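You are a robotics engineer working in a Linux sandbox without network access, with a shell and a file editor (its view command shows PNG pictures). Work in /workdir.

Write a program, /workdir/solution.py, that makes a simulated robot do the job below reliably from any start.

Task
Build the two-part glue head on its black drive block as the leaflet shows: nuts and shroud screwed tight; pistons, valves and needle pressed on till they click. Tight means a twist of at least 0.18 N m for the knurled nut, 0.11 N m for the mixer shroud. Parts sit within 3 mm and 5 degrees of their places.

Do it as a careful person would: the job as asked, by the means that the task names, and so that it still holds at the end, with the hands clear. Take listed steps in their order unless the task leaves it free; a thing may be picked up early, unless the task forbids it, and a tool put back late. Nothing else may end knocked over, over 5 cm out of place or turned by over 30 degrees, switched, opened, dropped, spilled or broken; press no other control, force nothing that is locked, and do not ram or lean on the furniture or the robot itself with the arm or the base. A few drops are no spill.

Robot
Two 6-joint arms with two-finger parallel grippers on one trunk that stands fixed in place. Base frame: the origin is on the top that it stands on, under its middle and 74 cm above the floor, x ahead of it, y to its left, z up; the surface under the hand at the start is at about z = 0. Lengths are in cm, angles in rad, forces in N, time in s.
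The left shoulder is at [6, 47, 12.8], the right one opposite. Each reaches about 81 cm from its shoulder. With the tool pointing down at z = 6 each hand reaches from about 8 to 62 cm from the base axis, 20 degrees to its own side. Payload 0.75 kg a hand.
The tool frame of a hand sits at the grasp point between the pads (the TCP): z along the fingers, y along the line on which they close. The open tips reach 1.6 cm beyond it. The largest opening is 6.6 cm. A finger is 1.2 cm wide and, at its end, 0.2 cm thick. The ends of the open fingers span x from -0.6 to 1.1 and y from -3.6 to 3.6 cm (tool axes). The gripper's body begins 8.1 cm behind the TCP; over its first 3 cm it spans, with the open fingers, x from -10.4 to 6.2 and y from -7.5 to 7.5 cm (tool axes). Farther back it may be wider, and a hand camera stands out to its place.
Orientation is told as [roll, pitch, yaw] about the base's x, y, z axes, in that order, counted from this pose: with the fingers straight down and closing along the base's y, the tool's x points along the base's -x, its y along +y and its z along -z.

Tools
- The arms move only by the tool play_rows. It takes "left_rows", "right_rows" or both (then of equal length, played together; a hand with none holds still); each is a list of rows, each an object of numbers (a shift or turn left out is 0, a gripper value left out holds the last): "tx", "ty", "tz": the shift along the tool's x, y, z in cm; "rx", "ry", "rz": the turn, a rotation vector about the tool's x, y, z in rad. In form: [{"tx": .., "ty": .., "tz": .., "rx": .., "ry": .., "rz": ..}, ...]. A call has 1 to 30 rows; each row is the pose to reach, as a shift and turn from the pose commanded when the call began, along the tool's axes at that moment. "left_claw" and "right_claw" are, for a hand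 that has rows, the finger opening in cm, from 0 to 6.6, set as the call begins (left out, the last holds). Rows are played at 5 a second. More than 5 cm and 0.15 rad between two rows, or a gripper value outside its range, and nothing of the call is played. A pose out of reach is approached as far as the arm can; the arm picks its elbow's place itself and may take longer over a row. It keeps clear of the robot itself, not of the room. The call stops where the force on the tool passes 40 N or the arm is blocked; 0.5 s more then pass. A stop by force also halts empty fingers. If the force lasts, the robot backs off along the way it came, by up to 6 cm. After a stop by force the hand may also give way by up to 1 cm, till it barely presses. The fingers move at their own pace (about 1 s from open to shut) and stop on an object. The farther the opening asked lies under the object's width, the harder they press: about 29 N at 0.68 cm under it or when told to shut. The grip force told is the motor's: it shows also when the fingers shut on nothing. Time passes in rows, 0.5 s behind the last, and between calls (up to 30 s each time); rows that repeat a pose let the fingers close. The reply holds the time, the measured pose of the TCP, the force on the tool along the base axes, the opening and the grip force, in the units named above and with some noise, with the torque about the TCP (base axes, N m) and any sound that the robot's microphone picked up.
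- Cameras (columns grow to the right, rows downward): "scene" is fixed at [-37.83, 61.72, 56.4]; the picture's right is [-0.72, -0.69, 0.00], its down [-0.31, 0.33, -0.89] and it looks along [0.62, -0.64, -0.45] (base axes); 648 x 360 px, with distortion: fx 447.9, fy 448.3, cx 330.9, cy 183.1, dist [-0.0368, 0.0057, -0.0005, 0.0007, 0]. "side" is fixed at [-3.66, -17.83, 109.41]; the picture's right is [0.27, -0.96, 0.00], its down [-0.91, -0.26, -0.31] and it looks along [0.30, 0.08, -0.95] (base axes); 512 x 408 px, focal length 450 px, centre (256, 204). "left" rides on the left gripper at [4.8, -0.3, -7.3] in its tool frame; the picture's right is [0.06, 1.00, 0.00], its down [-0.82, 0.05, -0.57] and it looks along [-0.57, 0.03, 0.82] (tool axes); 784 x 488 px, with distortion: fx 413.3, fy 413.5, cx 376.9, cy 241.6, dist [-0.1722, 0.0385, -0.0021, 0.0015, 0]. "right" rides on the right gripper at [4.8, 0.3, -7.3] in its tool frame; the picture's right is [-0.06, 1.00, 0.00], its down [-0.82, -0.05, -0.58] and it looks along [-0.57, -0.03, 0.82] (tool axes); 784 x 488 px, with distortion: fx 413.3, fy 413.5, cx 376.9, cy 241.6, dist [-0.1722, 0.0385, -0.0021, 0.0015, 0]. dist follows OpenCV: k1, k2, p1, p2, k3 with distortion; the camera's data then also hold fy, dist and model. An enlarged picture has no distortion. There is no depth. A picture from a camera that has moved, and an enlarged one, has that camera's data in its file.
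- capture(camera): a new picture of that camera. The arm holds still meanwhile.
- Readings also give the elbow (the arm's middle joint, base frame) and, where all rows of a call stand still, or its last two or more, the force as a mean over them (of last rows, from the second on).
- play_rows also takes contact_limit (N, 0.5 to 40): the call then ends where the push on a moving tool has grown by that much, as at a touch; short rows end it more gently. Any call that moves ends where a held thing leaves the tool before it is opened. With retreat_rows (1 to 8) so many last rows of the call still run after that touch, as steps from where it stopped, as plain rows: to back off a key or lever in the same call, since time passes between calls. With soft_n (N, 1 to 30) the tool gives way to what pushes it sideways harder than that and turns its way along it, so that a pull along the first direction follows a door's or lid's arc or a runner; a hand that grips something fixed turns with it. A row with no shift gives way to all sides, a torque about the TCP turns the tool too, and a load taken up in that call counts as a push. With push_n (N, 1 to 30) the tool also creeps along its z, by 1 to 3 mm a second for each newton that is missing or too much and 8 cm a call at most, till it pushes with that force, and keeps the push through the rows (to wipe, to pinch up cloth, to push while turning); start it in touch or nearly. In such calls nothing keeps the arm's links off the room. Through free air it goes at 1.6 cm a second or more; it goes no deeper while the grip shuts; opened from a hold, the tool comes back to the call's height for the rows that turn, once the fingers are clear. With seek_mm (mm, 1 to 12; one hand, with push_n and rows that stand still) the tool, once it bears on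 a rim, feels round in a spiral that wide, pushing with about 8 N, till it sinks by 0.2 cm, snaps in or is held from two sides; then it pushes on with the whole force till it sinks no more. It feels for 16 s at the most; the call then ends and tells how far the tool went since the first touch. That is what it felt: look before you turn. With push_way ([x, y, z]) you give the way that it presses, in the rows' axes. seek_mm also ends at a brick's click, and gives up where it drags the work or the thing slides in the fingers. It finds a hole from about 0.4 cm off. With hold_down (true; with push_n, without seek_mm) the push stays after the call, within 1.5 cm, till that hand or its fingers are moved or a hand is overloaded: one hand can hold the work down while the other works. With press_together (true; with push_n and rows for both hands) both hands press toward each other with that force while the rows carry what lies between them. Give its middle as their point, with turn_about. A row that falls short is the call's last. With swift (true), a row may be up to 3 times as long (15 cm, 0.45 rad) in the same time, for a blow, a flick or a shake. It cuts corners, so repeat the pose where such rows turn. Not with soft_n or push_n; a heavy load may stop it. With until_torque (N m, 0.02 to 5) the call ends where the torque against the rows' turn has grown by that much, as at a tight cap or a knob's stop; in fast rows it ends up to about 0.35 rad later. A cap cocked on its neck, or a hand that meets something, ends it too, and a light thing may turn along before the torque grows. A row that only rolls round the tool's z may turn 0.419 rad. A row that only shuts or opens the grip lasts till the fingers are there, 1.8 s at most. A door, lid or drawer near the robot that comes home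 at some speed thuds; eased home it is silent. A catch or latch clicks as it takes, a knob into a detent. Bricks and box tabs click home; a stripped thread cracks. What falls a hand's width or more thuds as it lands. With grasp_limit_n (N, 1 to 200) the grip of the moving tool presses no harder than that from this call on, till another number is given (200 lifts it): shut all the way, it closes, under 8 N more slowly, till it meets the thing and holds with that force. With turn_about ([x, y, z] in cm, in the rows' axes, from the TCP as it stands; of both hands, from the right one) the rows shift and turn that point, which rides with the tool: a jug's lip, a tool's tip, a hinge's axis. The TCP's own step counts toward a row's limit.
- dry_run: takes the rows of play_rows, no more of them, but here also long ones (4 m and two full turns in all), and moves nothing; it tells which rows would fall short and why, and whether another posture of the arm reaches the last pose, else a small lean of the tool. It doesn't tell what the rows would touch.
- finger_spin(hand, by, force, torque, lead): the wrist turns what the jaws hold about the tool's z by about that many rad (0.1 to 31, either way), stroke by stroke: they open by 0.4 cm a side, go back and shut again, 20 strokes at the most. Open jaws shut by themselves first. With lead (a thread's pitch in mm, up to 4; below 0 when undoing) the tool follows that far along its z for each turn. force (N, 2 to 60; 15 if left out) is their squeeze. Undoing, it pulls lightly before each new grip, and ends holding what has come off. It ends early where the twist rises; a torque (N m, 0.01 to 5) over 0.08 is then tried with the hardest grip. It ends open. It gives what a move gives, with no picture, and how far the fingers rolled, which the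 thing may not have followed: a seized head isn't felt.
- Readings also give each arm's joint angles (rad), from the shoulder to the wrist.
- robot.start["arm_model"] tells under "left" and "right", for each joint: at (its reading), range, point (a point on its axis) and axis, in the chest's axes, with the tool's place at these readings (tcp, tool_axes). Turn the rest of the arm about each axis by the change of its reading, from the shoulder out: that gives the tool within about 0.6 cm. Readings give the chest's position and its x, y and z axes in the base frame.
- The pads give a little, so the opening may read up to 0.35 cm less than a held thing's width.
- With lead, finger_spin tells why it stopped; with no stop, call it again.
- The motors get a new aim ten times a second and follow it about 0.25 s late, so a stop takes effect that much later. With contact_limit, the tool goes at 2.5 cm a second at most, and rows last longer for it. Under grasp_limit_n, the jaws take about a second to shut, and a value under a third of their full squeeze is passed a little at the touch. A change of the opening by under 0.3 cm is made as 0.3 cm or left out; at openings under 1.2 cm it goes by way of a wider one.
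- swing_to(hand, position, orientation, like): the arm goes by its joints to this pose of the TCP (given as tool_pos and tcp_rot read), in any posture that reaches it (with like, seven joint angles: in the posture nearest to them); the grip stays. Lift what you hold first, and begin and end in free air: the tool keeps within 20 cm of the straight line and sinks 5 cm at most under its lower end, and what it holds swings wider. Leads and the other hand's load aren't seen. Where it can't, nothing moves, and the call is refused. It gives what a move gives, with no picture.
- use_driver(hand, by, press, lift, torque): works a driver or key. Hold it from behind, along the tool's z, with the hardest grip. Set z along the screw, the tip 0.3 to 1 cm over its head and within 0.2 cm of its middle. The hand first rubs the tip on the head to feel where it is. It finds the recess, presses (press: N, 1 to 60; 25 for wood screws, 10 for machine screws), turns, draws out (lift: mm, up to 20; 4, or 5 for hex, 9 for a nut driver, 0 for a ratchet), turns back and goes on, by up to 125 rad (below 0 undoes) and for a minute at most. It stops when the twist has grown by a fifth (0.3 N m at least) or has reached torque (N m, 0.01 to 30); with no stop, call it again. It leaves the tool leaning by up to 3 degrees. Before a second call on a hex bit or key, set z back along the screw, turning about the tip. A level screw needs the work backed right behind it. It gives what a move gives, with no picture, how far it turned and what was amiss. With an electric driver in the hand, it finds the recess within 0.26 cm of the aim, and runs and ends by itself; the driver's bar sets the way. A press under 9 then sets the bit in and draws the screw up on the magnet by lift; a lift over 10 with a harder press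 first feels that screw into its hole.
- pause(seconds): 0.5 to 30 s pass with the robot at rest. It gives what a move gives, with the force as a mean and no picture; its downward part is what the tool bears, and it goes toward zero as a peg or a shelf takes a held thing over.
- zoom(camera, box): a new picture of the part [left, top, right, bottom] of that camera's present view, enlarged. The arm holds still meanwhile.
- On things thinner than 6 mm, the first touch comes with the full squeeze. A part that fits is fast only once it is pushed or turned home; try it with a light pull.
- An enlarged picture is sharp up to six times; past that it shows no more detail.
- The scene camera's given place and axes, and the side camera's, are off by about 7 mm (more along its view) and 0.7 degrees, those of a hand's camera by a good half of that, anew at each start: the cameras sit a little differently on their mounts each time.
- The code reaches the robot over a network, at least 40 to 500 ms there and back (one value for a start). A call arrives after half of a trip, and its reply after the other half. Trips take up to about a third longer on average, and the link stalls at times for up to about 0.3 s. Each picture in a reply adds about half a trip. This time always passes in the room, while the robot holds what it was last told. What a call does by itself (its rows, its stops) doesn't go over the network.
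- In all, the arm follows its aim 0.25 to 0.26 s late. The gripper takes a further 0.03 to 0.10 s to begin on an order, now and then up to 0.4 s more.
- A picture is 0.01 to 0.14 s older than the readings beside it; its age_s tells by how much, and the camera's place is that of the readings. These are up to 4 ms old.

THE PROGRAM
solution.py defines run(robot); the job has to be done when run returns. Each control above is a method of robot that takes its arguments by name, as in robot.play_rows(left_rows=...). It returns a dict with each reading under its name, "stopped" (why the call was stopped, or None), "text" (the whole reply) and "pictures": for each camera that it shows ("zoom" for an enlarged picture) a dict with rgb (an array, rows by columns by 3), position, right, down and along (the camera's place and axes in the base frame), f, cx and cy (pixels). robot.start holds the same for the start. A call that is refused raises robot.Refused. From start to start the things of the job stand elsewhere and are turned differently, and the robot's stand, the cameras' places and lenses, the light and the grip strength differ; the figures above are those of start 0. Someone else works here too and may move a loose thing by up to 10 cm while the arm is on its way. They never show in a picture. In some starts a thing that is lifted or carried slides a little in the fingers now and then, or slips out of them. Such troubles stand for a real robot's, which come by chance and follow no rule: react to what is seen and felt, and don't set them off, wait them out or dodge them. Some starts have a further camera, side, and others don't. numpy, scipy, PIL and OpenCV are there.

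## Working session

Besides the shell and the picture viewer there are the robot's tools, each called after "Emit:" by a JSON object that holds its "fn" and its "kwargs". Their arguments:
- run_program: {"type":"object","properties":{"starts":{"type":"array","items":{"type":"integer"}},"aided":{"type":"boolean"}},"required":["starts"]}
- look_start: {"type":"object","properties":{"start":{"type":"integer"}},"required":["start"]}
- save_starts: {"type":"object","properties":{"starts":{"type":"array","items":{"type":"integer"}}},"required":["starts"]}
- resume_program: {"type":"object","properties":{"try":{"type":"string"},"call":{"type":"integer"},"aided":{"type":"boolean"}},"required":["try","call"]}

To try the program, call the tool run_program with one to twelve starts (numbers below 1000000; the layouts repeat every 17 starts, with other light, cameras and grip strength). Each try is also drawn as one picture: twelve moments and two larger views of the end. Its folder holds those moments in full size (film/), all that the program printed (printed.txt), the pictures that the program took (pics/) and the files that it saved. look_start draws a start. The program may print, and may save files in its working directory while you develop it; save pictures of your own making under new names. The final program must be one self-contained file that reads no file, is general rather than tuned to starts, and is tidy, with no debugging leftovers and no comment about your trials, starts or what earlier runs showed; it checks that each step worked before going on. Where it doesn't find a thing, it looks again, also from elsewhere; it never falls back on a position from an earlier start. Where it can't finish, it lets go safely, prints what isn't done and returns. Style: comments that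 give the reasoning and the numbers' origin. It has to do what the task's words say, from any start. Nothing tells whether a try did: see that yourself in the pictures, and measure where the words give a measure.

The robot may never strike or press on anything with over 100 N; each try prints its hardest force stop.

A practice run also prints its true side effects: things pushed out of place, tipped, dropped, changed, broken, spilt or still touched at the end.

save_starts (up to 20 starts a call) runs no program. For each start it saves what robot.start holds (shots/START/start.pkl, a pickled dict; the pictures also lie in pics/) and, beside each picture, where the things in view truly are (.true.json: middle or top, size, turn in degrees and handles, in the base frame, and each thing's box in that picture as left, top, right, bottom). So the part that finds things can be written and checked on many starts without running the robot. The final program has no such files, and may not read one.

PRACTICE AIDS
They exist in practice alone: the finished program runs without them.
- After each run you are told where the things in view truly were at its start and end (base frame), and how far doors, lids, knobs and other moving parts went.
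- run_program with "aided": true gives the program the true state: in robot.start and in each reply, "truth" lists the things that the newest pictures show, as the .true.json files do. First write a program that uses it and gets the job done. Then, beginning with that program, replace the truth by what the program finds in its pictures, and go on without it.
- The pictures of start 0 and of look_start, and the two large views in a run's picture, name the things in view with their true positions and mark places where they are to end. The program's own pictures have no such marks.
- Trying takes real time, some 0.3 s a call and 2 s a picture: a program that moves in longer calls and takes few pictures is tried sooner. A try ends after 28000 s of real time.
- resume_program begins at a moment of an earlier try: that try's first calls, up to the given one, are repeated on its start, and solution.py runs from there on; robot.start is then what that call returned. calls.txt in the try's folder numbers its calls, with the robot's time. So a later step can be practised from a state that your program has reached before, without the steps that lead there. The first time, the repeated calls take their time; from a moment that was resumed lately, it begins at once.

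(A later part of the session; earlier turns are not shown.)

```bash
cd /workdir; cat src/30_things.py src/35_room.py
```

```text
# ---------------------------------------------------------------- the things
# Sizes were measured from close pictures.  Each part has its origin under its middle and its z axis
# pointing up as it is built in.  The block and the manifold have their long side along y.

MAT, PALE, DARK, BLUE, RED, ORANGE, YELLOW, GREEN, UNKNOWN = range(9)


def circle(centre, r):
    """Samples round a level circle: their places, the step from one to the next, and the way outward."""
    count = 32 if r > .5 else 12
    out = about(2, (np.arange(count) + .5) * 2 * np.pi / count)[:, :, 0]
    return centre + r * out, np.cross(Z, out) * 2 * np.pi * r / count, out


def rectangle(centre, u, v):
    """The same for the rectangle with the half sides u and v, leaving out its corners."""
    sides = []
    for across, along in (u, v), (-u, v), (v, u), (-v, u):
        length = np.linalg.norm(along)
        share = np.linspace(-1, 1, min(4 + int(4 * length), 40))[:, None] * max(1 - .5 / length, .7)
        sides.append(np.broadcast_arrays(centre + across + share * along, (share[1] - share[0]) * along, unit(across)))
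    return np.concatenate(sides, axis=1)


def edge(samples, below, above):
    """Edge samples with the normals of the two faces that meet there, each given as (outward, upward)."""
    points, steps, out = samples
    return np.stack([points, steps, below[0] * out + below[1] * Z, above[0] * out + above[1] * Z], 1)


def hole(x, y, z, r, facing=1):
    return edge(circle([x, y, z], r), (0, facing), (0, facing))


def flat_edge(samples, normal):
    """Edge samples of something printed on a flat face."""
    return np.stack(np.broadcast_arrays(*samples[:2], normal, normal), 1)


def bands(r, *heights):
    return [edge(circle(Z * z, r), (1, 0), (1, 0)) for z in heights]


class Kind:
    """A shape, made of lathed bodies (x, y, [(radius, z), ...]) and boxes (half x, half y, z0, z1, chamfer).

    paint: from the bottom up, (up to this z, its colours, colours that it may also show).
    labels: the square letters A (centre, normal, half side); each has a B across the middle.
    hold, width: the height at which the fingers take it, and its width there.
    lying: on its side, the height of its middle and how far its top end points down.
    fussy: how much it minds being pressed home by a leaning hand.
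    flips: whether it can come to stand upside down, and is then the wrong way up.
    """

    def __init__(self, name, lathes=(), boxes=(), paint=(), marks=(), labels=(), hold=0., width=0., lying=None,
                 fussy=0., flips=False):
        self.name, self.boxes, self.paint, self.hold, self.width = name, boxes, paint, hold, width
        self.fussy, self.flips = fussy, flips
        self.lying_height, self.slant = lying or (width / 2, 0.)
        self.lathes = [(np.array([x, y, 0.]), np.array(profile, float)) for x, y, profile in lathes]
        # For collisions everything is a prism: centre, half sizes, radius of its upright edges.
        self.prisms = [([0, 0, (z0 + z1) / 2], [hx, hy, (z1 - z0) / 2], 0) for hx, hy, z0, z1, _ in boxes]
        edges, cones = list(marks), []
        for hx, hy, z0, z1, c in boxes:
            edges += [edge(rectangle(Z * z, X * (hx - less), Y * (hy - less)), *faces) for z, less, faces in (
                (z0, 0, [(0, -1), (1, 0)]), (z1 - c, 0, [(1, 0), (.7, .7)]), (z1, c, [(.7, .7), (0, 1)]))]
        for centre, profile in self.lathes:
            normals = unit(np.diff(np.r_[profile[:1] * [0, 1], profile, profile[-1:] * [0, 1]], axis=0)[:, ::-1] * [1, -1])
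            edges += [edge(circle(centre + Z * z, r), *normals[i:i + 2]) for i, (r, z) in enumerate(profile)]
            for (r0, z0), (r1, z1) in zip(profile, profile[1:]):
                if z1 - z0 > .25:
                    r = max(r0, r1)
                    self.prisms.append((centre + Z * (z0 + z1) / 2, [r, r, (z1 - z0) / 2], r))
                    cones.append([*centre[:2], r0, z0, r1, z1])
        self.labels = []
        for centre, normal, half in labels:
            for sign in 1, -1:
                frame = rectangle(np.array(centre) * [1, sign, 1], Y * half, np.cross(normal, Y) * half)
                edges.append(flat_edge(frame, normal))
                self.labels.append((frame[0] - .25 * half * frame[2], normal, sign))
        self.rims, self.cones = np.concatenate(edges), np.reshape(cones, (-1, 6))
        self.foot = 2 * max(self.prisms[0][1][:2])
        self.height = max(centre[2] + half[2] for centre, half, _ in self.prisms)
        self.radius = np.linalg.norm(self.rims[:, 0] - Z * self.height / 2, axis=1).max()

    def balls(self):
        """Balls (x, y, z, radius) that roughly fill it, for while it is carried."""
        balls = []
        for centre, half, _ in self.prisms:
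            r = min(half[:2])
            for y in np.linspace(r - half[1], half[1] - r, 1 + int(2 * (half[1] - r) / 1.5)):
                for z in np.linspace(-1, 1, 3) * max(half[2] - .7 * r, 0):
                    balls.append([centre[0], centre[1] + y, centre[2] + z, min(r, half[2] + .3 * r)])
        return np.unique(balls, axis=0)

    def edges(self, eye):
        """Edge samples that face the eye: places, steps, and weights, which are halved inside the outline."""
        facing = np.einsum('ik,ijk->ij', unit(eye - self.rims[:, 0]), self.rims[:, 2:])
        seen = facing.max(1) > .12
        found = [(self.rims[seen, 0], self.rims[seen, 1], np.where(facing[seen].min(1) < 0, 1, .5))]
        for x, y, r0, z0, r1, z1 in self.cones:   # the two lines along which the eye grazes a cone
            cosine = (r0 + (r1 - r0) * (eye[2] - z0) / (z1 - z0)) / np.hypot(eye[0] - x, eye[1] - y)
            count = 3 + int(3 * (z1 - z0))
            for sign in (1, -1) * int(abs(cosine) < 1):
                out = about(2, np.arctan2(eye[1] - y, eye[0] - x) + sign * np.arccos(cosine))[:, 0]
                step = (out * (r1 - r0) + Z * (z1 - z0)) / count
                found.append(([x, y, z0] + out * r0 + np.outer(np.arange(count) + .5, step),
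                              np.tile(step, (count, 1)), np.ones(count)))
        return [np.concatenate(column) for column in zip(*found)]

    def hides(self, eye, points):
        """Which points it hides from the eye; its own surface doesn't count."""
        ray = points - eye
        ray[np.abs(ray) < 1e-9] = 1e-9
        x, y, r0, z0, r1, z1 = self.cones.T[:, :, None]
        ends = (np.array([z0 + .01, z1 - .01]) - eye[2]) / ray[:, 2]
        first, last = np.maximum(ends.min(0), 0), np.minimum(ends.max(0), 1)
        nearest = ((x - eye[0]) * ray[:, 0] + (y - eye[1]) * ray[:, 1]) / (ray[:, :2] ** 2).sum(1)
        at = eye + np.array([first, last, np.clip(nearest, first, last)])[..., None] * ray
        within = np.hypot(at[..., 0] - x, at[..., 1] - y) < r0 + (r1 - r0) * (at[..., 2] - z0) / (z1 - z0) - .03
        hidden = (within & (first < last)).any((0, 1))
        for hx, hy, z0, z1, c in self.boxes:
            c = c / 2 + .03
            ends = (np.array([[[c - hx, c - hy, z0 + .01]], [[hx - c, hy - c, z1 - c]]]) - eye) / ray
            hidden |= np.maximum(ends.min(0).max(1), 0) < np.minimum(ends.max(0).min(1), 1)
        return hidden


def turned(name, profile, **more):
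    return Kind(name, [(0, 0, profile)], **more)


def barrel(name, r, colour):
    return turned(name, [(r, 0), (r, 4.94), (r - .06, 5)], paint=[(5, [colour], [DARK])], hold=3.5, width=2 * r,
                  marks=bands(r, .7, 4.4) + [hole(0, 0, 5, r - .26), hole(0, 0, 0, r - .26, -1)])


def piston(name, r, bore):
    return turned(name, [(r, 0), (r, 1.62), (r - .18, 1.8)], paint=[(1.8, [PALE], [DARK])], hold=1., width=2 * r,
                  marks=bands(r, .39, .59, 1.19, 1.4) + [hole(0, 0, 0, bore, -1)], flips=True)


TIE_ROD = [(.6, 3.4), (.6, 8.4), (.4, 8.4), (.4, 9.9), (.29, 9.9), (.29, 11.5), (.2, 11.6)]
BLOCK = Kind('drive block',
             [(0, 6.4, TIE_ROD), (0, -6.4, TIE_ROD),
              (0, 2.1, [(.75, 3.4), (.75, 4.6), (.35, 4.6), (.35, 5.48), (.23, 5.6)]),
              (0, -2.1, [(.65, 3.4), (.65, 4.6), (.25, 4.6), (.25, 5.48), (.13, 5.6)])],
             [(4.2, 9.4, 0, .8, .1), (2.5, 7.6, .8, 3.4, .15)],
             paint=[(.9, [PALE], [DARK]), (3.5, [DARK], []), (12, [PALE, DARK], [MAT])], hold=3.2,
             marks=[hole(x, y, 1.03, .17) for x in (-3.4, 3.4) for y in (-8.6, 8.6)], labels=[([-2.5, 2, 2], -X, .65)])
LARGE_PISTON, SMALL_PISTON = piston('large piston', 1.36, .37), piston('small piston', .96, .27)
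RESIN_BARREL, HARDENER_BARREL = barrel('resin barrel', 1.8, BLUE), barrel('hardener barrel', 1.4, RED)
MANIFOLD = Kind('manifold', [(0, 0, [(1.28, 2.5), (1.28, 4.23), (.89, 4.23), (.89, 5.06), (.4, 5.06), (.4, 5.85), (.25, 6)])],
                [(2, 7.6, .5, 2.5, .08)], paint=[(6, [PALE], [DARK, BLUE, RED])], hold=1.5, width=4.,
                marks=[hole(0, sign * y, 2.5, r) for y, r in ((2.9, .81), (6.4, .43)) for sign in (1, -1)],
                labels=[([-1.2, 4.5, 2.5], Z, .5), ([-2, 2.1, 1.47], -X, .7)])
NUT = turned('knurled nut', [(.74, 0), (.74, .88), (1.25, .88), (1.25, 2.06)], paint=[(2.1, [YELLOW], [DARK, ORANGE])],
             marks=[hole(0, 0, 2.06, .32), hole(0, 0, 0, .32, -1)], hold=1.5, width=2.5, lying=(1.05, -.5),
             flips=True)
VALVE = turned('check valve', [(.6, 0), (.68, .08), (.68, 1.85), (.75, 1.85), (.75, 2.8), (.7, 2.86)],
               paint=[(1.85, [PALE, DARK], [MAT]), (2.9, [ORANGE], [RED, YELLOW, DARK])],
               marks=bands(.68, .28, .44, .72, .88) + [hole(0, 0, 2.86, .29)], hold=2.4, width=1.5, lying=(.73, -.038),
               fussy=14., flips=True)
MIXER = turned('mixer tube', [(.86, 0), (.86, 1.02), (.52, 1.64), (.52, 5.78), (.44, 5.92), (.27, 5.92), (.27, 6.7)],
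               paint=[(6.7, [PALE], [DARK, GREEN])], hold=3.6, width=1.04, lying=(.7, .071))
SHROUD = turned('mixer shroud', [(1.34, 0), (1.34, 2.4), (1.06, 2.4), (1.06, 5.6)], paint=[(5.6, [DARK], [PALE])],
                marks=[hole(0, 0, 5.6, .61), hole(0, 0, 0, 1.14, -1)], hold=3.9, width=2.12, lying=(1.3, .087),
                flips=True)
NEEDLE = turned('dosing needle', [(.6, 0), (.6, 1.29), (.2, 1.74), (.06, 1.74), (.06, 2.7)],
                paint=[(1.74, [GREEN], [DARK]), (2.7, [PALE], [MAT, DARK])], hold=.75, width=1.2)
PEG_BOARD = Kind('peg board', boxes=[(2.8, 8.5, 0, .75, .08)], paint=[(2, [PALE], [DARK])], hold=.6)
# Its pegs hardly show, but are in the way.
PEG_BOARD.prisms += [([0, y, 1.2], [r, r, .5], r) for y, r in ((0, .95), (5.6, .35), (-5.6, .35))]
# The leaflet's frame lies in its sheet: origin in the middle of its lower edge, z up the slope.
LEAFLET = Kind('leaflet', boxes=[(.2, 21, 0, 32.3, 0)], paint=[(33, [PALE], range(DARK, UNKNOWN))], hold=2.,
               marks=[flat_edge(rectangle([-.2, 0, 16.15], Y * 21, Z * 16.15), -X)], lying=(13.24, -.96))
# The robot refuses to bring a hand into these, round its post and its shoulders; mapped with dry_run.
POST = turned('post', [(5.9, 0), (5.9, 5.6), (3.6, 5.6), (3.6, 14)])
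STAND = turned('stand of an arm', [(10.8, 0), (10.8, 10.5), (7, 10.5), (7, 18)])


class Thing:
    def __init__(self, kind, where, margin=.25):
        self.kind, self.pose = kind, where
        self.margin = margin   # how far off its place may be, sideways
        self.home = False      # whether it is built in for good
        self.turned = 0.       # how far it has been screwed
        self.troubles = 0      # how often the present work on it has gone wrong
        self.pushes = 0        # how often it has been pushed since it was put in

    @property
    def middle(self):
        return carry(self.pose, Z * self.kind.height / 2)


STANDING, LYING, UPSIDE_DOWN = range(3)


def resting(kind, place, heading, attitude):
    """The pose of a thing that rests on the table with its middle over a place."""
    R = about(2, heading) @ about(1, (0, np.pi / 2 + kind.slant, np.pi)[attitude])
    return pose(np.r_[place, kind.lying_height if attitude == LYING else kind.height / 2] - R[:, 2] * kind.height / 2, R)


def is_lying(where):
    return abs(where[2, 2]) < .85
# ---------------------------------------------------------------- keeping clear

def finger_balls():
    """One shut finger as balls.  Rows: z, its two edges in x, its inner and outer face in y."""
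    sections = np.array([[1.5, -.35, .85, 0, .2], [.6, -.6, 1.1, .08, .42], [-.5, -.9, 1.3, .2, .8],
                         [-2, -1.5, 1.7, .35, 1.4], [-4, -2.3, 2.3, .55, 2.2], [-7, -2.8, 2.8, .7, 2.7]])[::-1]
    balls = []
    for z in (1.5, 1., .5, 0, -.6, -1.3, -2.2, -3.3, -4.6, -6.2):
        x0, x1, inner, outer = (np.interp(z, sections[:, 0], column) for column in sections.T[1:])
        r = (outer - inner) / 2
        balls += [[x, inner + r, z, r] for x in np.linspace(x0 + r, x1 - r, 3)]
    return np.array(balls)


FINGER = finger_balls()
# The rail of the fingers, the camera on +x, the housing on -x and the wrist, each with 0.4 cm to spare.
HAND_BODY = np.array([[x, y, -9.3, 2.2] for x in (-1, .6) for y in np.linspace(-6.1, 6.1, 6)]
                     + [[4.9, 0, -8.3, 1.7], [3.2, 0, -10.5, 2], [-8.4, 0, -12, 3.7], [-4.4, 0, -12.5, 3.7],
                        [0, 0, -13, 4], [0, 0, -17, 4], [0, 0, -20.5, 4]])


JOINT_LEVERS = np.array([45., 45, 40, 18, 20, 9])   # cm that the hand sweeps per rad of each joint
CRUISING_HEIGHT = 8.   # clears the tallest loose part, wherever someone may have put it


def arm_balls(arm, postures, opening, load):
    """For each posture, the middles of the balls that fill hand, load and forearm; and their radii."""
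    balls = np.concatenate([FINGER, FINGER * [1, -1, 1, 1], HAND_BODY] + [load] * (load is not None))
    spread = np.r_[np.repeat([.5, -.5], len(FINGER)), np.zeros(len(balls) - 2 * len(FINGER))]
    elbow, wrist, T = arm.true.links(np.atleast_2d(postures))
    hand = carry(T, balls[:, :3]) + spread[:, None] * (T[:, :3, 1] * np.reshape(opening, (-1, 1)))[:, None]
    forearm = wrist[:, None] + np.linspace(.15, .9, 5)[:, None] * (elbow - wrist)[:, None]
    return np.concatenate([hand, forearm], 1), np.r_[balls[:, 3], [4] * 5]


class Room:
    """What the arms have to keep clear of: the table and a list of things."""

    def __init__(self, things):
        self.solids = [(inverse(thing.pose @ pose(centre)), np.array(half) - [r, r, 0], r, thing.margin,
                        carry(thing.pose, centre), np.linalg.norm(half))
                       for thing in things for centre, half, r in thing.kind.prisms]

    def distance(self, points, beyond=5.):
        """Distance of points from the nearest thing, exact up to `beyond`."""
        flat = points.reshape(-1, 3).astype(np.float32)
        nearest = np.full(len(flat), beyond, np.float32)
        for to_local, half, r, margin, centre, size in self.solids:
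            reach = size + margin + beyond
            near = np.flatnonzero(np.abs(flat[:, 2] - centre[2]) < reach)
            near = near[np.abs(flat[near, 1] - centre[1]) < reach]
            out = np.abs(carry(to_local, flat[near])) - half
            side = np.hypot(np.maximum(out[:, 0], 0), np.maximum(out[:, 1], 0)) - r - margin
            side += np.minimum(out[:, :2].max(1), 0)
            away = np.hypot(np.maximum(side, 0), np.maximum(out[:, 2], 0)) + np.minimum(np.maximum(side, out[:, 2]), 0)
            nearest[near] = np.minimum(nearest[near], away)
        return nearest.reshape(points.shape[:-1])

    def clearance(self, arm, postures, opening, load=None):
        """For each posture, the least room round hand, forearm and the balls of a load; 3 at most."""
        points, radii = arm_balls(arm, postures, opening, load)
        return np.minimum((np.minimum(self.distance(points, 7.), points[..., 2]) - radii).min(1), 3)

    def route(self, arm, goal, opening, load=None):
        """A joint path from where the arm stands to the goal, by way of a lazily checked road map."""
        ends = np.array([arm.q, goal])
        random = np.random.default_rng(0)

        def lowest(postures):
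            points, radii = arm_balls(arm, postures, opening, load)
            return (points[..., 2] - radii).min(1)

        at_ends, tight, low = arm.tool(ends), self.clearance(arm, ends, opening, load), lowest(ends)

        def passable(a, b):
            q = np.linspace(a, b, 3 + int(np.abs(b - a) @ JOINT_LEVERS / 1.2))
            # The arm cuts corners by up to 2 cm at speed; only near the ends may there be less room.
            from_ends = arm.tool(q)[:, None, :3, 3] - at_ends[:, :3, 3]
            height = np.minimum(low - 1.5 + np.linalg.norm(from_ends[..., :2], axis=2), CRUISING_HEIGHT).min(1)
            room = np.minimum(tight - .25 + .2 * np.linalg.norm(from_ends, axis=2), 2.2).min(1)
            return (lowest(q) > height).all() and (self.clearance(arm, q, opening, load) > room).all()

        if passable(*ends):
            return [goal]
        above = arm.solve(np.array([shifted(T, Z * up) for T in at_ends for up in (2, 5, 9, 14)]))
        nodes = np.r_[ends, above[joint_room(above) > 0]]
        blocked, checked = {(0, 1)}, set()
        for spread in (0, .15, .3, .5):
            if spread:
                near = nodes[random.integers(min(len(nodes), 10), size=(2, 70))]
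                more = near[0] + random.random((70, 1)) ** 2 * (near[1] - near[0]) + random.normal(0, spread, (70, 6))
                more = np.clip(more - [0, spread, 0, 0, 0, 0], JOINT_LOW, JOINT_HIGH)
                nodes = np.r_[nodes, more[self.clearance(arm, more, opening, load) > 2.4][:25]]
            length = np.linalg.norm((nodes[:, None] - nodes) * JOINT_LEVERS, axis=2) + 4
            for _ in range(150):
                for i, j in blocked:
                    length[i, j] = length[j, i] = 0
                before = dijkstra(length, indices=1, return_predecessors=True)[1]
                path = [0]
                while before[path[-1]] >= 0:
                    path.append(before[path[-1]])
                if path[-1] != 1:
                    break
                for leg in zip(path, path[1:]):
                    if leg not in checked and not passable(*nodes[list(leg)]):
                        blocked.add(leg)
                        break
                    checked.add(leg)
                else:
                    return list(nodes[path[1:]])
        raise Trouble('no free way for the arm')
```

```bash
cd /workdir; cat src/40_grasps.py src/50_view.py src/55_fit.py
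```

```text
# ---------------------------------------------------------------- choosing grasps
# The fingers close across a part's axis, and the hand may lean against that axis by any angle.  A
# lying part is taken with a slanted hand, which is slanted the other way once the part is upright.

LEANS = np.radians([0, 12, 24, 35, 45, 55, 68, 90, 112, 125, 140, 180,
                    -12, -24, -35, -45, -55, -68, -90, -112, -125, -140])
SPARE = .7   # the least by which the fingers open wider than the part


class Grasp:
    """A way to hold a part: the tool's pose in the part's frame, and what speaks against it."""

    def __init__(self, frame, hold, pinch, width, cost, makeshift=False):
        R = frame @ TOOL_DOWN
        self.pose = pose(Z * hold - R @ pinch, R)
        self.hold, self.width, self.cost, self.makeshift = hold, width, cost, makeshift


def proper_grasps(kind):
    """The grasps in which a part can be built in."""
    if kind is MANIFOLD:   # by its sides, or from anywhere by its round boss
        holds = ([(heading, kind.hold, kind.width, 0) for heading in (np.pi / 2, -np.pi / 2)]
                 + [(heading, 3.5, 2.56, 1.5) for heading in np.arange(0, 6.28, np.pi / 6)])
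    else:
        holds = [(0, kind.hold, kind.width, 0)]
    # The part's axis passes through the middle of the pads, or nearer their tips if it lies low.
    # With a positive lean the camera is above the hand at the seat, and sees more.
    return [Grasp(about(2, heading) @ about(1, lean), hold, [across, 0, along], width,
                  cost + more + abs(np.sin(lean)) + .4 * (lean < 0))
            for heading, hold, width, cost in holds for across, along, more in ((.2, .9, 0), (.3, 1.2, .5))
            for lean in LEANS if kind is not MANIFOLD or abs(lean) < 1]


def makeshift_grasps(arms, room, kind, where):
    """Grasps that only take a lying part out of a tight corner: off its middle, askew or by its ends.

    They are found by drawing many at random, and again near the best of those.
    """
    first, last = (.4, .9) if kind is NEEDLE else (.5, kind.height - .4)
    by_ends = kind is not NEEDLE and kind.height + SPARE < OPEN

    def grasp(draw):
        hold, skew, lean, across, along, side, way = draw
        hold, skew, width = first + hold * (last - first), skew - .5, max(kind.width, kind.foot)
        if by_ends and way > .7:
            hold, skew, width = kind.height / 2, skew / 2 + np.pi / 2, kind.height
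        frame = about(0, skew) @ about(1, (.6 + 1.95 * lean) * (1 if side > .5 else -1))
        askew = min(abs(skew), abs(skew - np.pi / 2))
        return Grasp(frame, hold, [.65 * across - .05, 0, 1 + .35 * along], width + 1.6 * askew, 1 + 2 * askew, True)

    draws = CHANCE.random((400, 7))
    for spread in .15, .08, .04, 0:
        grasps = [grasp(draw) for draw in draws]
        costs = Station(arms, room, grasps, kind, where, least=-3).costs.min(0) + [g.cost for g in grasps]
        best = np.argsort(costs)[:15]
        draws = np.r_[draws[best], np.clip(np.repeat(draws[best], 12, 0) + CHANCE.normal(0, spread, (180, 7)), 0, 1)]
    return [grasps[i] for i in best]


def rolls_of(kind, where, step):
    """The poses of a part that look the same, as far as a grasp can make use of them, and their costs."""
    if kind is MANIFOLD:
        angles = costs = np.zeros(1)
    elif is_lying(where):   # the fingers have to close nearly level
        slopes = np.tile([0, .15, -.15, .3, -.3], 2)
        angles, costs = np.arctan2(where[2, 1], where[2, 0]) + np.repeat([0, np.pi], 5) + slopes, 3 * np.abs(slopes)
    else:
        angles = np.arange(0, 6.28, step)
        costs = 0 * angles
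    return where @ pose(rotation=about(2, angles)), costs


def reach_costs(arm, room, tools, openings, rise, least):
    """What speaks against coming straight down to each tool pose from `rise` above; inf if it can't be done."""
    costs = np.full(len(tools), np.inf)
    good = np.flatnonzero(tools[:, 2, 2] < -.3)
    q = arm.solve(np.array([shifted(tools[good], Z * up) for up in np.linspace(0, rise, 3)]))
    joints = joint_room(q).min(0)
    fine = (joints > 0) & (np.nan_to_num(np.abs(np.diff(q, axis=0))).max((0, 2), initial=0) < .6)
    if fine.any():
        good, q, joints = good[fine], q[:, fine], joints[fine]
        clear = np.min([room.clearance(arm, level, openings[good]) for level in q]
                       + [room.clearance(arm, q[0], openings[good] - SPARE)], axis=0)
        # Near the stretched arm and the straight wrist, small steps of the tool are large ones of the joints.
        awkward = (np.maximum(1 - joints / .06, 0) + np.maximum(1 - q[0, :, 2], 0) * 2
                   + np.maximum(.6 - q[0, :, 4], 0) * 2 + np.abs(q[0, :, 3]) * .15 + np.abs(q[0, :, 5]) * .05)
        tight = .5 / (np.maximum(clear, 0) + .15) - 40 * np.minimum(clear, 0)
        costs[good] = np.where(clear > least, awkward + tight, np.inf)
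    return costs


class Station:
    """A pose at which a part is taken or left.  For each arm and grasp: its cost, and how the part is rolled.

    A clearance just under nothing only eats into the margins, and is let pass as a last resort.
    whim adds chance costs of up to that size, by which the hand comes from another side.
    """

    def __init__(self, arms, room, grasps, kind, where, rise=0., step=.2, least=-.15, whim=0.):
        self.pose = where
        # High enough for the fingertips to clear the part's highest point.
        self.rise = max(rise, 2.2 + max(where[2, 2] * (end - kind.hold) for end in (0, kind.height))
                        + kind.width / 2 * is_lying(where))
        rolls, slopes = rolls_of(kind, where, step)
        usable = [i for i, grasp in enumerate(grasps) if is_lying(where) or not grasp.makeshift]
        tools = np.concatenate([rolls @ grasps[i].pose for i in usable])
        openings = np.repeat([grasps[i].width + SPARE for i in usable], len(rolls))
        costs = np.full((len(arms), len(grasps), len(rolls)), np.inf)
        costs[:, usable] = np.reshape([reach_costs(arm, room, tools, openings, self.rise, least) for arm in arms],
                                      (len(arms), -1, len(rolls))) + slopes
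        costs += whim / 2 * (CHANCE.random((len(arms), len(grasps), 1)) + CHANCE.random((len(arms), 1, len(rolls))))
        self.costs, self.rolled = costs.min(2), rolls[costs.argmin(2)]


def stopovers(room, kind, lying):
    """Free places on the table at which a part can change hands or be taken anew."""
    grid = np.array([[x, y, .6] for x in np.arange(13, 40., 1.5) for y in np.arange(-39, 39.1, 1.5)])
    size = 7.6 if kind is MANIFOLD else max(kind.height * lying, kind.width) / 2
    spare = room.distance(grid, 14.) - size
    best = {np.argmax(np.minimum(spare, 6) - .2 * np.linalg.norm(grid[:, :2] - wish, axis=1))
            for wish in ([24, 15], [24, -15], [31, 0], [24, 30], [24, -30])}
    return [resting(kind, grid[i, :2], heading, lying) for i in best if spare[i] > 1.5
            for heading in (np.arange(0, 6.28, np.pi / 3) if lying or kind is MANIFOLD else [0])]


class Carry:
    """The first leg of the cheapest way that takes a part from where it is to its seat.

    Setting it down on the way costs as much as a quite awkward grasp, and more if it is laid down, as
    it may roll.  If the seat isn't ready yet, `later` is the room as it will be by then, and the part
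    only goes to a stopover.
    """

    def __init__(self, arms, room, kind, where, seat, rise, later=None, whim=0.):
        grasps = proper_grasps(kind)
        start = Station(arms, room, grasps, kind, where, whim=whim)
        if is_lying(where) and kind is not MANIFOLD and start.costs.min() > 4:
            grasps += makeshift_grasps(arms, room, kind, where)
            start = Station(arms, room, grasps, kind, where, whim=whim)
        stations, tolls = [start, Station(arms, later or room, grasps, kind, seat, rise, whim=whim)], [0, 0]
        stations[1].costs += kind.fussy * np.hypot(*np.array([grasp.pose[2, :2] for grasp in grasps]).T)
        for lying, toll in (None, 0), (False, 4.), (True, 6.):
            if lying is not None and not (lying and kind is MANIFOLD):
                more = [Station(arms, later or room, grasps, kind, place, step=.4)
                        for place in stopovers(later or room, kind, lying)]
                stations, tolls = stations + more, tolls + [toll] * len(more)
            costs = np.array([station.costs for station in stations])
            legs = (costs[:, None] + costs + [grasp.cost for grasp in grasps]).reshape(len(costs), len(costs), -1)
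            lengths = legs.min(2) + np.array(tolls)
            lengths[:, 0] = np.inf
            totals = lengths[0] + dijkstra(lengths.T, indices=1)
            if later:
                totals[1] = np.inf
            to = totals.argmin()
            if totals[to] < 7 + toll or np.isinf(start.costs).all():
                break
        arm, grasp = np.unravel_index(legs[0, to].argmin(), start.costs.shape)
        self.cost, self.arm, self.grasp, self.to_seat = totals[to], arms[arm], grasps[grasp], to == 1
        self.start, self.goal = start.rolled[arm, grasp], stations[to].rolled[arm, grasp]
        self.lift, self.rise, self.start_cost = start.rise, stations[to].rise, start.costs.min()
        self.c = start.costs[arm, grasp], stations[to].costs[arm, grasp]  # DEV
# ---------------------------------------------------------------- pictures

# What one shut finger and its carriage cover, as seen from the camera; triangulated, in the tool's frame.
FINGER_OUTLINE = np.array([[.8, 0, 1.7], [2.1, 2.2, -3.6], [2.3, 8, -3.6], [-3.4, 8, -6.5], [-3.4, .8, -6.5],
                           [-.3, 0, 1.75], [.8, 0, 1.7]])


class View:
    """A picture of a hand's camera, with the posture in which it was taken."""

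    def __init__(self, arm, picture):
        self.arm, self.opening = arm, arm.opening
        axes = Rotation.from_matrix(np.column_stack([picture[name] for name in ('right', 'down', 'along')]))
        self.q = arm.chain.solve(pose(picture['position'], axes.as_matrix()) @ inverse(arm.told_mount))
        self.rgb = cv2.GaussianBlur(np.ascontiguousarray(picture['rgb'], np.uint8), (0, 0), .7)
        self.focal = np.array([picture['f'], picture.get('fy') or picture['f']], np.float32)
        self.centre = np.array([picture['cx'], picture['cy']], np.float32)
        self.lens = [float(k) for k in picture.get('dist', [0] * 4)][:4]
        self.colours = None
        self.place()

    def place(self):
        """Works out where the camera was and what the fingers cover, by the arm's present calibration."""
        self.tool = self.arm.tool(self.q)
        self.pose = self.tool @ self.arm.mount
        self.free = np.ones(self.rgb.shape[:2], np.uint8)
        outline = np.linspace(FINGER_OUTLINE[:-1], FINGER_OUTLINE[1:], 8, axis=1).reshape(-1, 3) + Y * self.opening / 2
        for sign in 1, -1:
            cv2.fillPoly(self.free, [self.pixels(carry(self.tool, outline * [1, sign, 1])).astype(np.int32)], 0)
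        self.free = cv2.erode(self.free, np.ones((11, 11), np.uint8))

    def pixels(self, points):
        """Where points of the base frame show.  Those behind the camera land far outside the picture."""
        x, y, z = np.moveaxis(carry(inverse(self.pose).astype(points.dtype), points), -1, 0)
        z = np.maximum(z, .3 * np.hypot(x, y) + 1e-3)
        x, y = x / z, y / z
        k1, k2, p1, p2 = self.lens
        rr = x * x + y * y
        grow = 1 + rr * (k1 + k2 * rr) + 2 * (p1 * y + p2 * x)
        return np.stack([x * grow + p2 * rr, y * grow + p1 * rr], -1) * self.focal + self.centre

    def shows(self, points):
        """Which points are in the picture and not behind a finger.  Between the pads nothing is."""
        pixels = self.pixels(points)
        between = np.abs(carry(inverse(self.tool), points)[..., 1]) < self.opening / 2 + .25
        inside = (np.abs(pixels - np.divide(self.rgb.shape[1::-1], 2)) < np.divide(self.rgb.shape[1::-1], 2) - 4).all(-1)
        return inside & (between | (pick(self.free, pixels, 0) > 0))

    def edge_peaks(self, pixels, normals, reach):
        """The strongest edges that cross each normal: their distances along it, and strengths from 0 to 1."""
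        steps = np.arange(-reach - 2, reach + 3)
        lines = pixels[:, None] + steps[:, None] * normals[:, None]
        profile = sum(cv2.remap(self.rgb, (lines + aside * normals[:, None, ::-1] * [1, -1]).astype(np.float32), None,
                                cv2.INTER_LINEAR, borderMode=cv2.BORDER_REPLICATE) / 3 for aside in (-1.5, 0, 1.5))
        slope = np.linalg.norm(profile[:, 2:] - profile[:, :-2], axis=2)
        before, at, after = slope[:, :-2], slope[:, 1:-1], slope[:, 2:]
        offsets = steps[2:-2] + np.clip((before - after) / np.minimum(2 * (before - 2 * at + after), -1e-6), -.5, .5)
        contrast = (at > before) * (at >= after) * at / (profile[:, 2:-2].mean(2) + 40)
        best = np.argsort(-contrast, axis=1)[:, :7]
        contrast = np.take_along_axis(contrast, best, 1)
        return np.take_along_axis(offsets, best, 1), contrast ** 2 / (contrast ** 2 + .18 ** 2)

    def unexplained(self, known):
        """The colour of each pixel, or UNKNOWN where a finger or a known thing accounts for it."""
        if self.colours is None:
            self.colours = colours_of(self.rgb, self.free == 0)
        colours = np.where(self.free > 0, self.colours, UNKNOWN).astype(np.uint8)
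        for thing in known:
            covered = np.zeros_like(colours)
            for centre, half, r in thing.kind.prisms:
                rim = circle(centre, r + .15)[0] if r else rectangle(centre, X * (half[0] + .3), Y * (half[1] + .3))[0]
                points = carry(thing.pose, np.linspace(rim - Z * half[2], rim + Z * half[2], 2 + int(half[2] / 2)))
                points = points[(points - self.pose[:3, 3]) @ self.pose[:3, 2] > 1]
                if len(points):
                    cv2.fillConvexPoly(covered, cv2.convexHull(self.pixels(points).astype(np.int32)), 1)
            own = np.zeros(UNKNOWN + 1, bool)
            own[[PALE, DARK] + [colour for _, *colours in thing.kind.paint for colour in [*colours[0], *colours[1]]]] = True
            colours[(covered > 0) & own[colours]] = UNKNOWN
        return colours


def pick(image, pixels, outside):
    """The values of an image at pixels."""
    column, row = np.moveaxis((pixels + 1.5).astype(np.int32), -1, 0)
    framed = cv2.copyMakeBorder(image, 1, 1, 1, 1, cv2.BORDER_CONSTANT, value=outside)
    return framed[np.clip(row, 0, len(framed) - 1), np.clip(column, 0, framed.shape[1] - 1)]


# Logarithms of red over green and of blue over green, less the mat's own, which takes out the colour cast.
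HUES = {MAT: (0, 0), PALE: (.52, .06), BLUE: (.1, .45), RED: (1.15, .05), ORANGE: (1.05, -.4),
        YELLOW: (.62, -.5), GREEN: (-.3, -.27)}


def colours_of(rgb, fingers):
    """Names the colour of each pixel.  Greys are pale or dark by comparison with the mat.

    How strong the colours are is told by how far the grey of the fingers lies from the mat's green.
    """
    light = np.log(rgb + np.float32(10))
    r, g, b = (some := light[::5, ::5].reshape(-1, 3)).T
    usual = np.log([[60., 100, 93]] * 100)   # counts only if hardly any mat is in view
    light -= np.median(np.r_[some[(g - r > .2) & (np.abs(g - b - .08) < .25)], usual], axis=0)
    red, blue = light[..., 0] - light[..., 1], light[..., 2] - light[..., 1]
    red *= HUES[PALE][0] / np.clip(np.median(red[fingers]), .48, .9)
    colours = np.array(list(HUES), np.uint8)[np.argmin([(red - u) ** 2 + 3 * (blue - v) ** 2 for u, v in HUES.values()], 0)]
    colours[(colours == PALE) & (light.mean(2) < .27)] = DARK
    return colours


def viewpoints(arm, room, target, distances, slant=.6):
    """Postures in which the camera sees the target just beyond the fingertips, from many sides."""
    side, tilt, spin, far = np.random.default_rng(0).random((4, 600))
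    R = about(2, 6.28 * side) @ about(1, slant * np.sqrt(tilt)) @ about(2, 6.28 * spin) @ about(0, np.pi)
    eyes = target - R[:, :, 2] * np.interp(far, [0, 1], distances)[:, None]
    postures = arm.solve(pose(eyes, R @ about(0, -.1)) @ inverse(arm.mount))
    postures = postures[(joint_room(postures) > .05) & (np.abs(postures[:, [3, 5]]) < [1.3, 1.7]).all(1)]
    return postures[room.clearance(arm, postures, OPEN) > 2.5]
# ---------------------------------------------------------------- measuring a thing

class Fit:
    """Lays a thing's edges onto those in the pictures.

    The thing may shift along, and turn about, the axes of `frame`; `play` is how far it is expected to,
    for each of the six.  Gives the pose, the share of its edges that were found (quality), how much
    of them was in view (amount), and how well the six are then known (information).
    """

    def __init__(self, thing, views, frame, play, others=(), starts=16):
        self.thing, self.frame, self.play = thing, frame, np.array(play, float)
        self.pose, self.quality, self.amount, self.information = thing.pose, 0., 0., np.zeros((6, 6))
        self.others = [other for other in others if other is not thing]
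        u = np.random.default_rng(0).normal(size=(starts, 6)) * (np.arange(starts) > 0)[:, None]
        at = np.zeros(6)
        # Edges draw the model from ever less far.  The first round is run from many places at once.
        for reach, shares in (2.8, (.45, .35, .25, .18, .12, .08, .05, 0)), (.4, (.1, .05, 0, 0)), (0, (0, 0, 0)):
            seen = [found for view in views for found in self.sample(view, at, reach)]
            if not seen:
                return
            J, weight, offsets, strength = (np.concatenate(column) for column in zip(*seen))
            for share in shares:
                blur = np.hypot(share * np.linalg.norm(J, axis=1), 1.)
                apart = offsets - ((u - at) @ J.T)[..., None]
                pull = strength * np.exp(-.5 * (apart / blur[:, None]) ** 2)
                total = pull.sum(2)
                trust = weight / (total + .15) / blur ** 2
                information = np.einsum('si,ij,ik->sjk', trust * total, J, J, optimize=True)
                u = u + np.linalg.solve(information + np.eye(6), ((trust * (pull * apart).sum(2)) @ J - u)[..., None])[..., 0]
            found = np.minimum(total, 1) @ weight
            best = np.argmax(found - .25 * (u ** 2).sum(1))
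            at, u = u[best], u[[best]]
        self.pose, self.amount, self.quality = self.moved(at), weight.sum(), found[0] / weight.sum()
        self.motion, self.information = at * self.play, information[0] / np.outer(self.play, self.play)

    def moved(self, u):
        step = u * self.play
        return self.frame @ pose(step[..., :3], turn(step[..., 3:])) @ inverse(self.frame) @ self.thing.pose

    def sample(self, view, u, reach):
        """For the edge samples that a view shows: how they move with u, their weights, and the edges near."""
        T, eye, kind = self.moved(u), view.pose[:3, 3], self.thing.kind
        points, steps, weight = kind.edges(carry(inverse(T), eye))
        seen = np.flatnonzero(view.shows(carry(T, points)))
        for other in [Thing(kind, T)] + self.others:
            sight = unit(carry(T, Z * kind.height / 2) - eye)
            if len(seen) and np.linalg.norm(np.cross(other.middle - eye, sight)) < kind.radius + other.kind.radius:
                to_other = inverse(other.pose)
                seen = seen[~other.kind.hides(carry(to_other, eye), carry(to_other @ T, points[seen]))]
        if len(seen) < 5:
            return []
        points, steps, weight = points[seen], steps[seen], weight[seen]
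        pixels = view.pixels(carry(T, points))
        along = (view.pixels(carry(T, points + steps * .1)) - pixels) * 10
        normals = unit(along[:, ::-1] * [1, -1])
        J = ((view.pixels(carry(self.moved(u + .01 * np.eye(6)), points)) - pixels) * normals).sum(2).T * 100
        # Samples less than 8 pixels apart tell much the same.
        weight = weight * np.minimum(np.linalg.norm(along, axis=1) / 8, 1)
        return [(J, weight, *view.edge_peaks(pixels, normals, int(min(reach * np.linalg.norm(J, axis=1).max(), 45)) + 4))]
```

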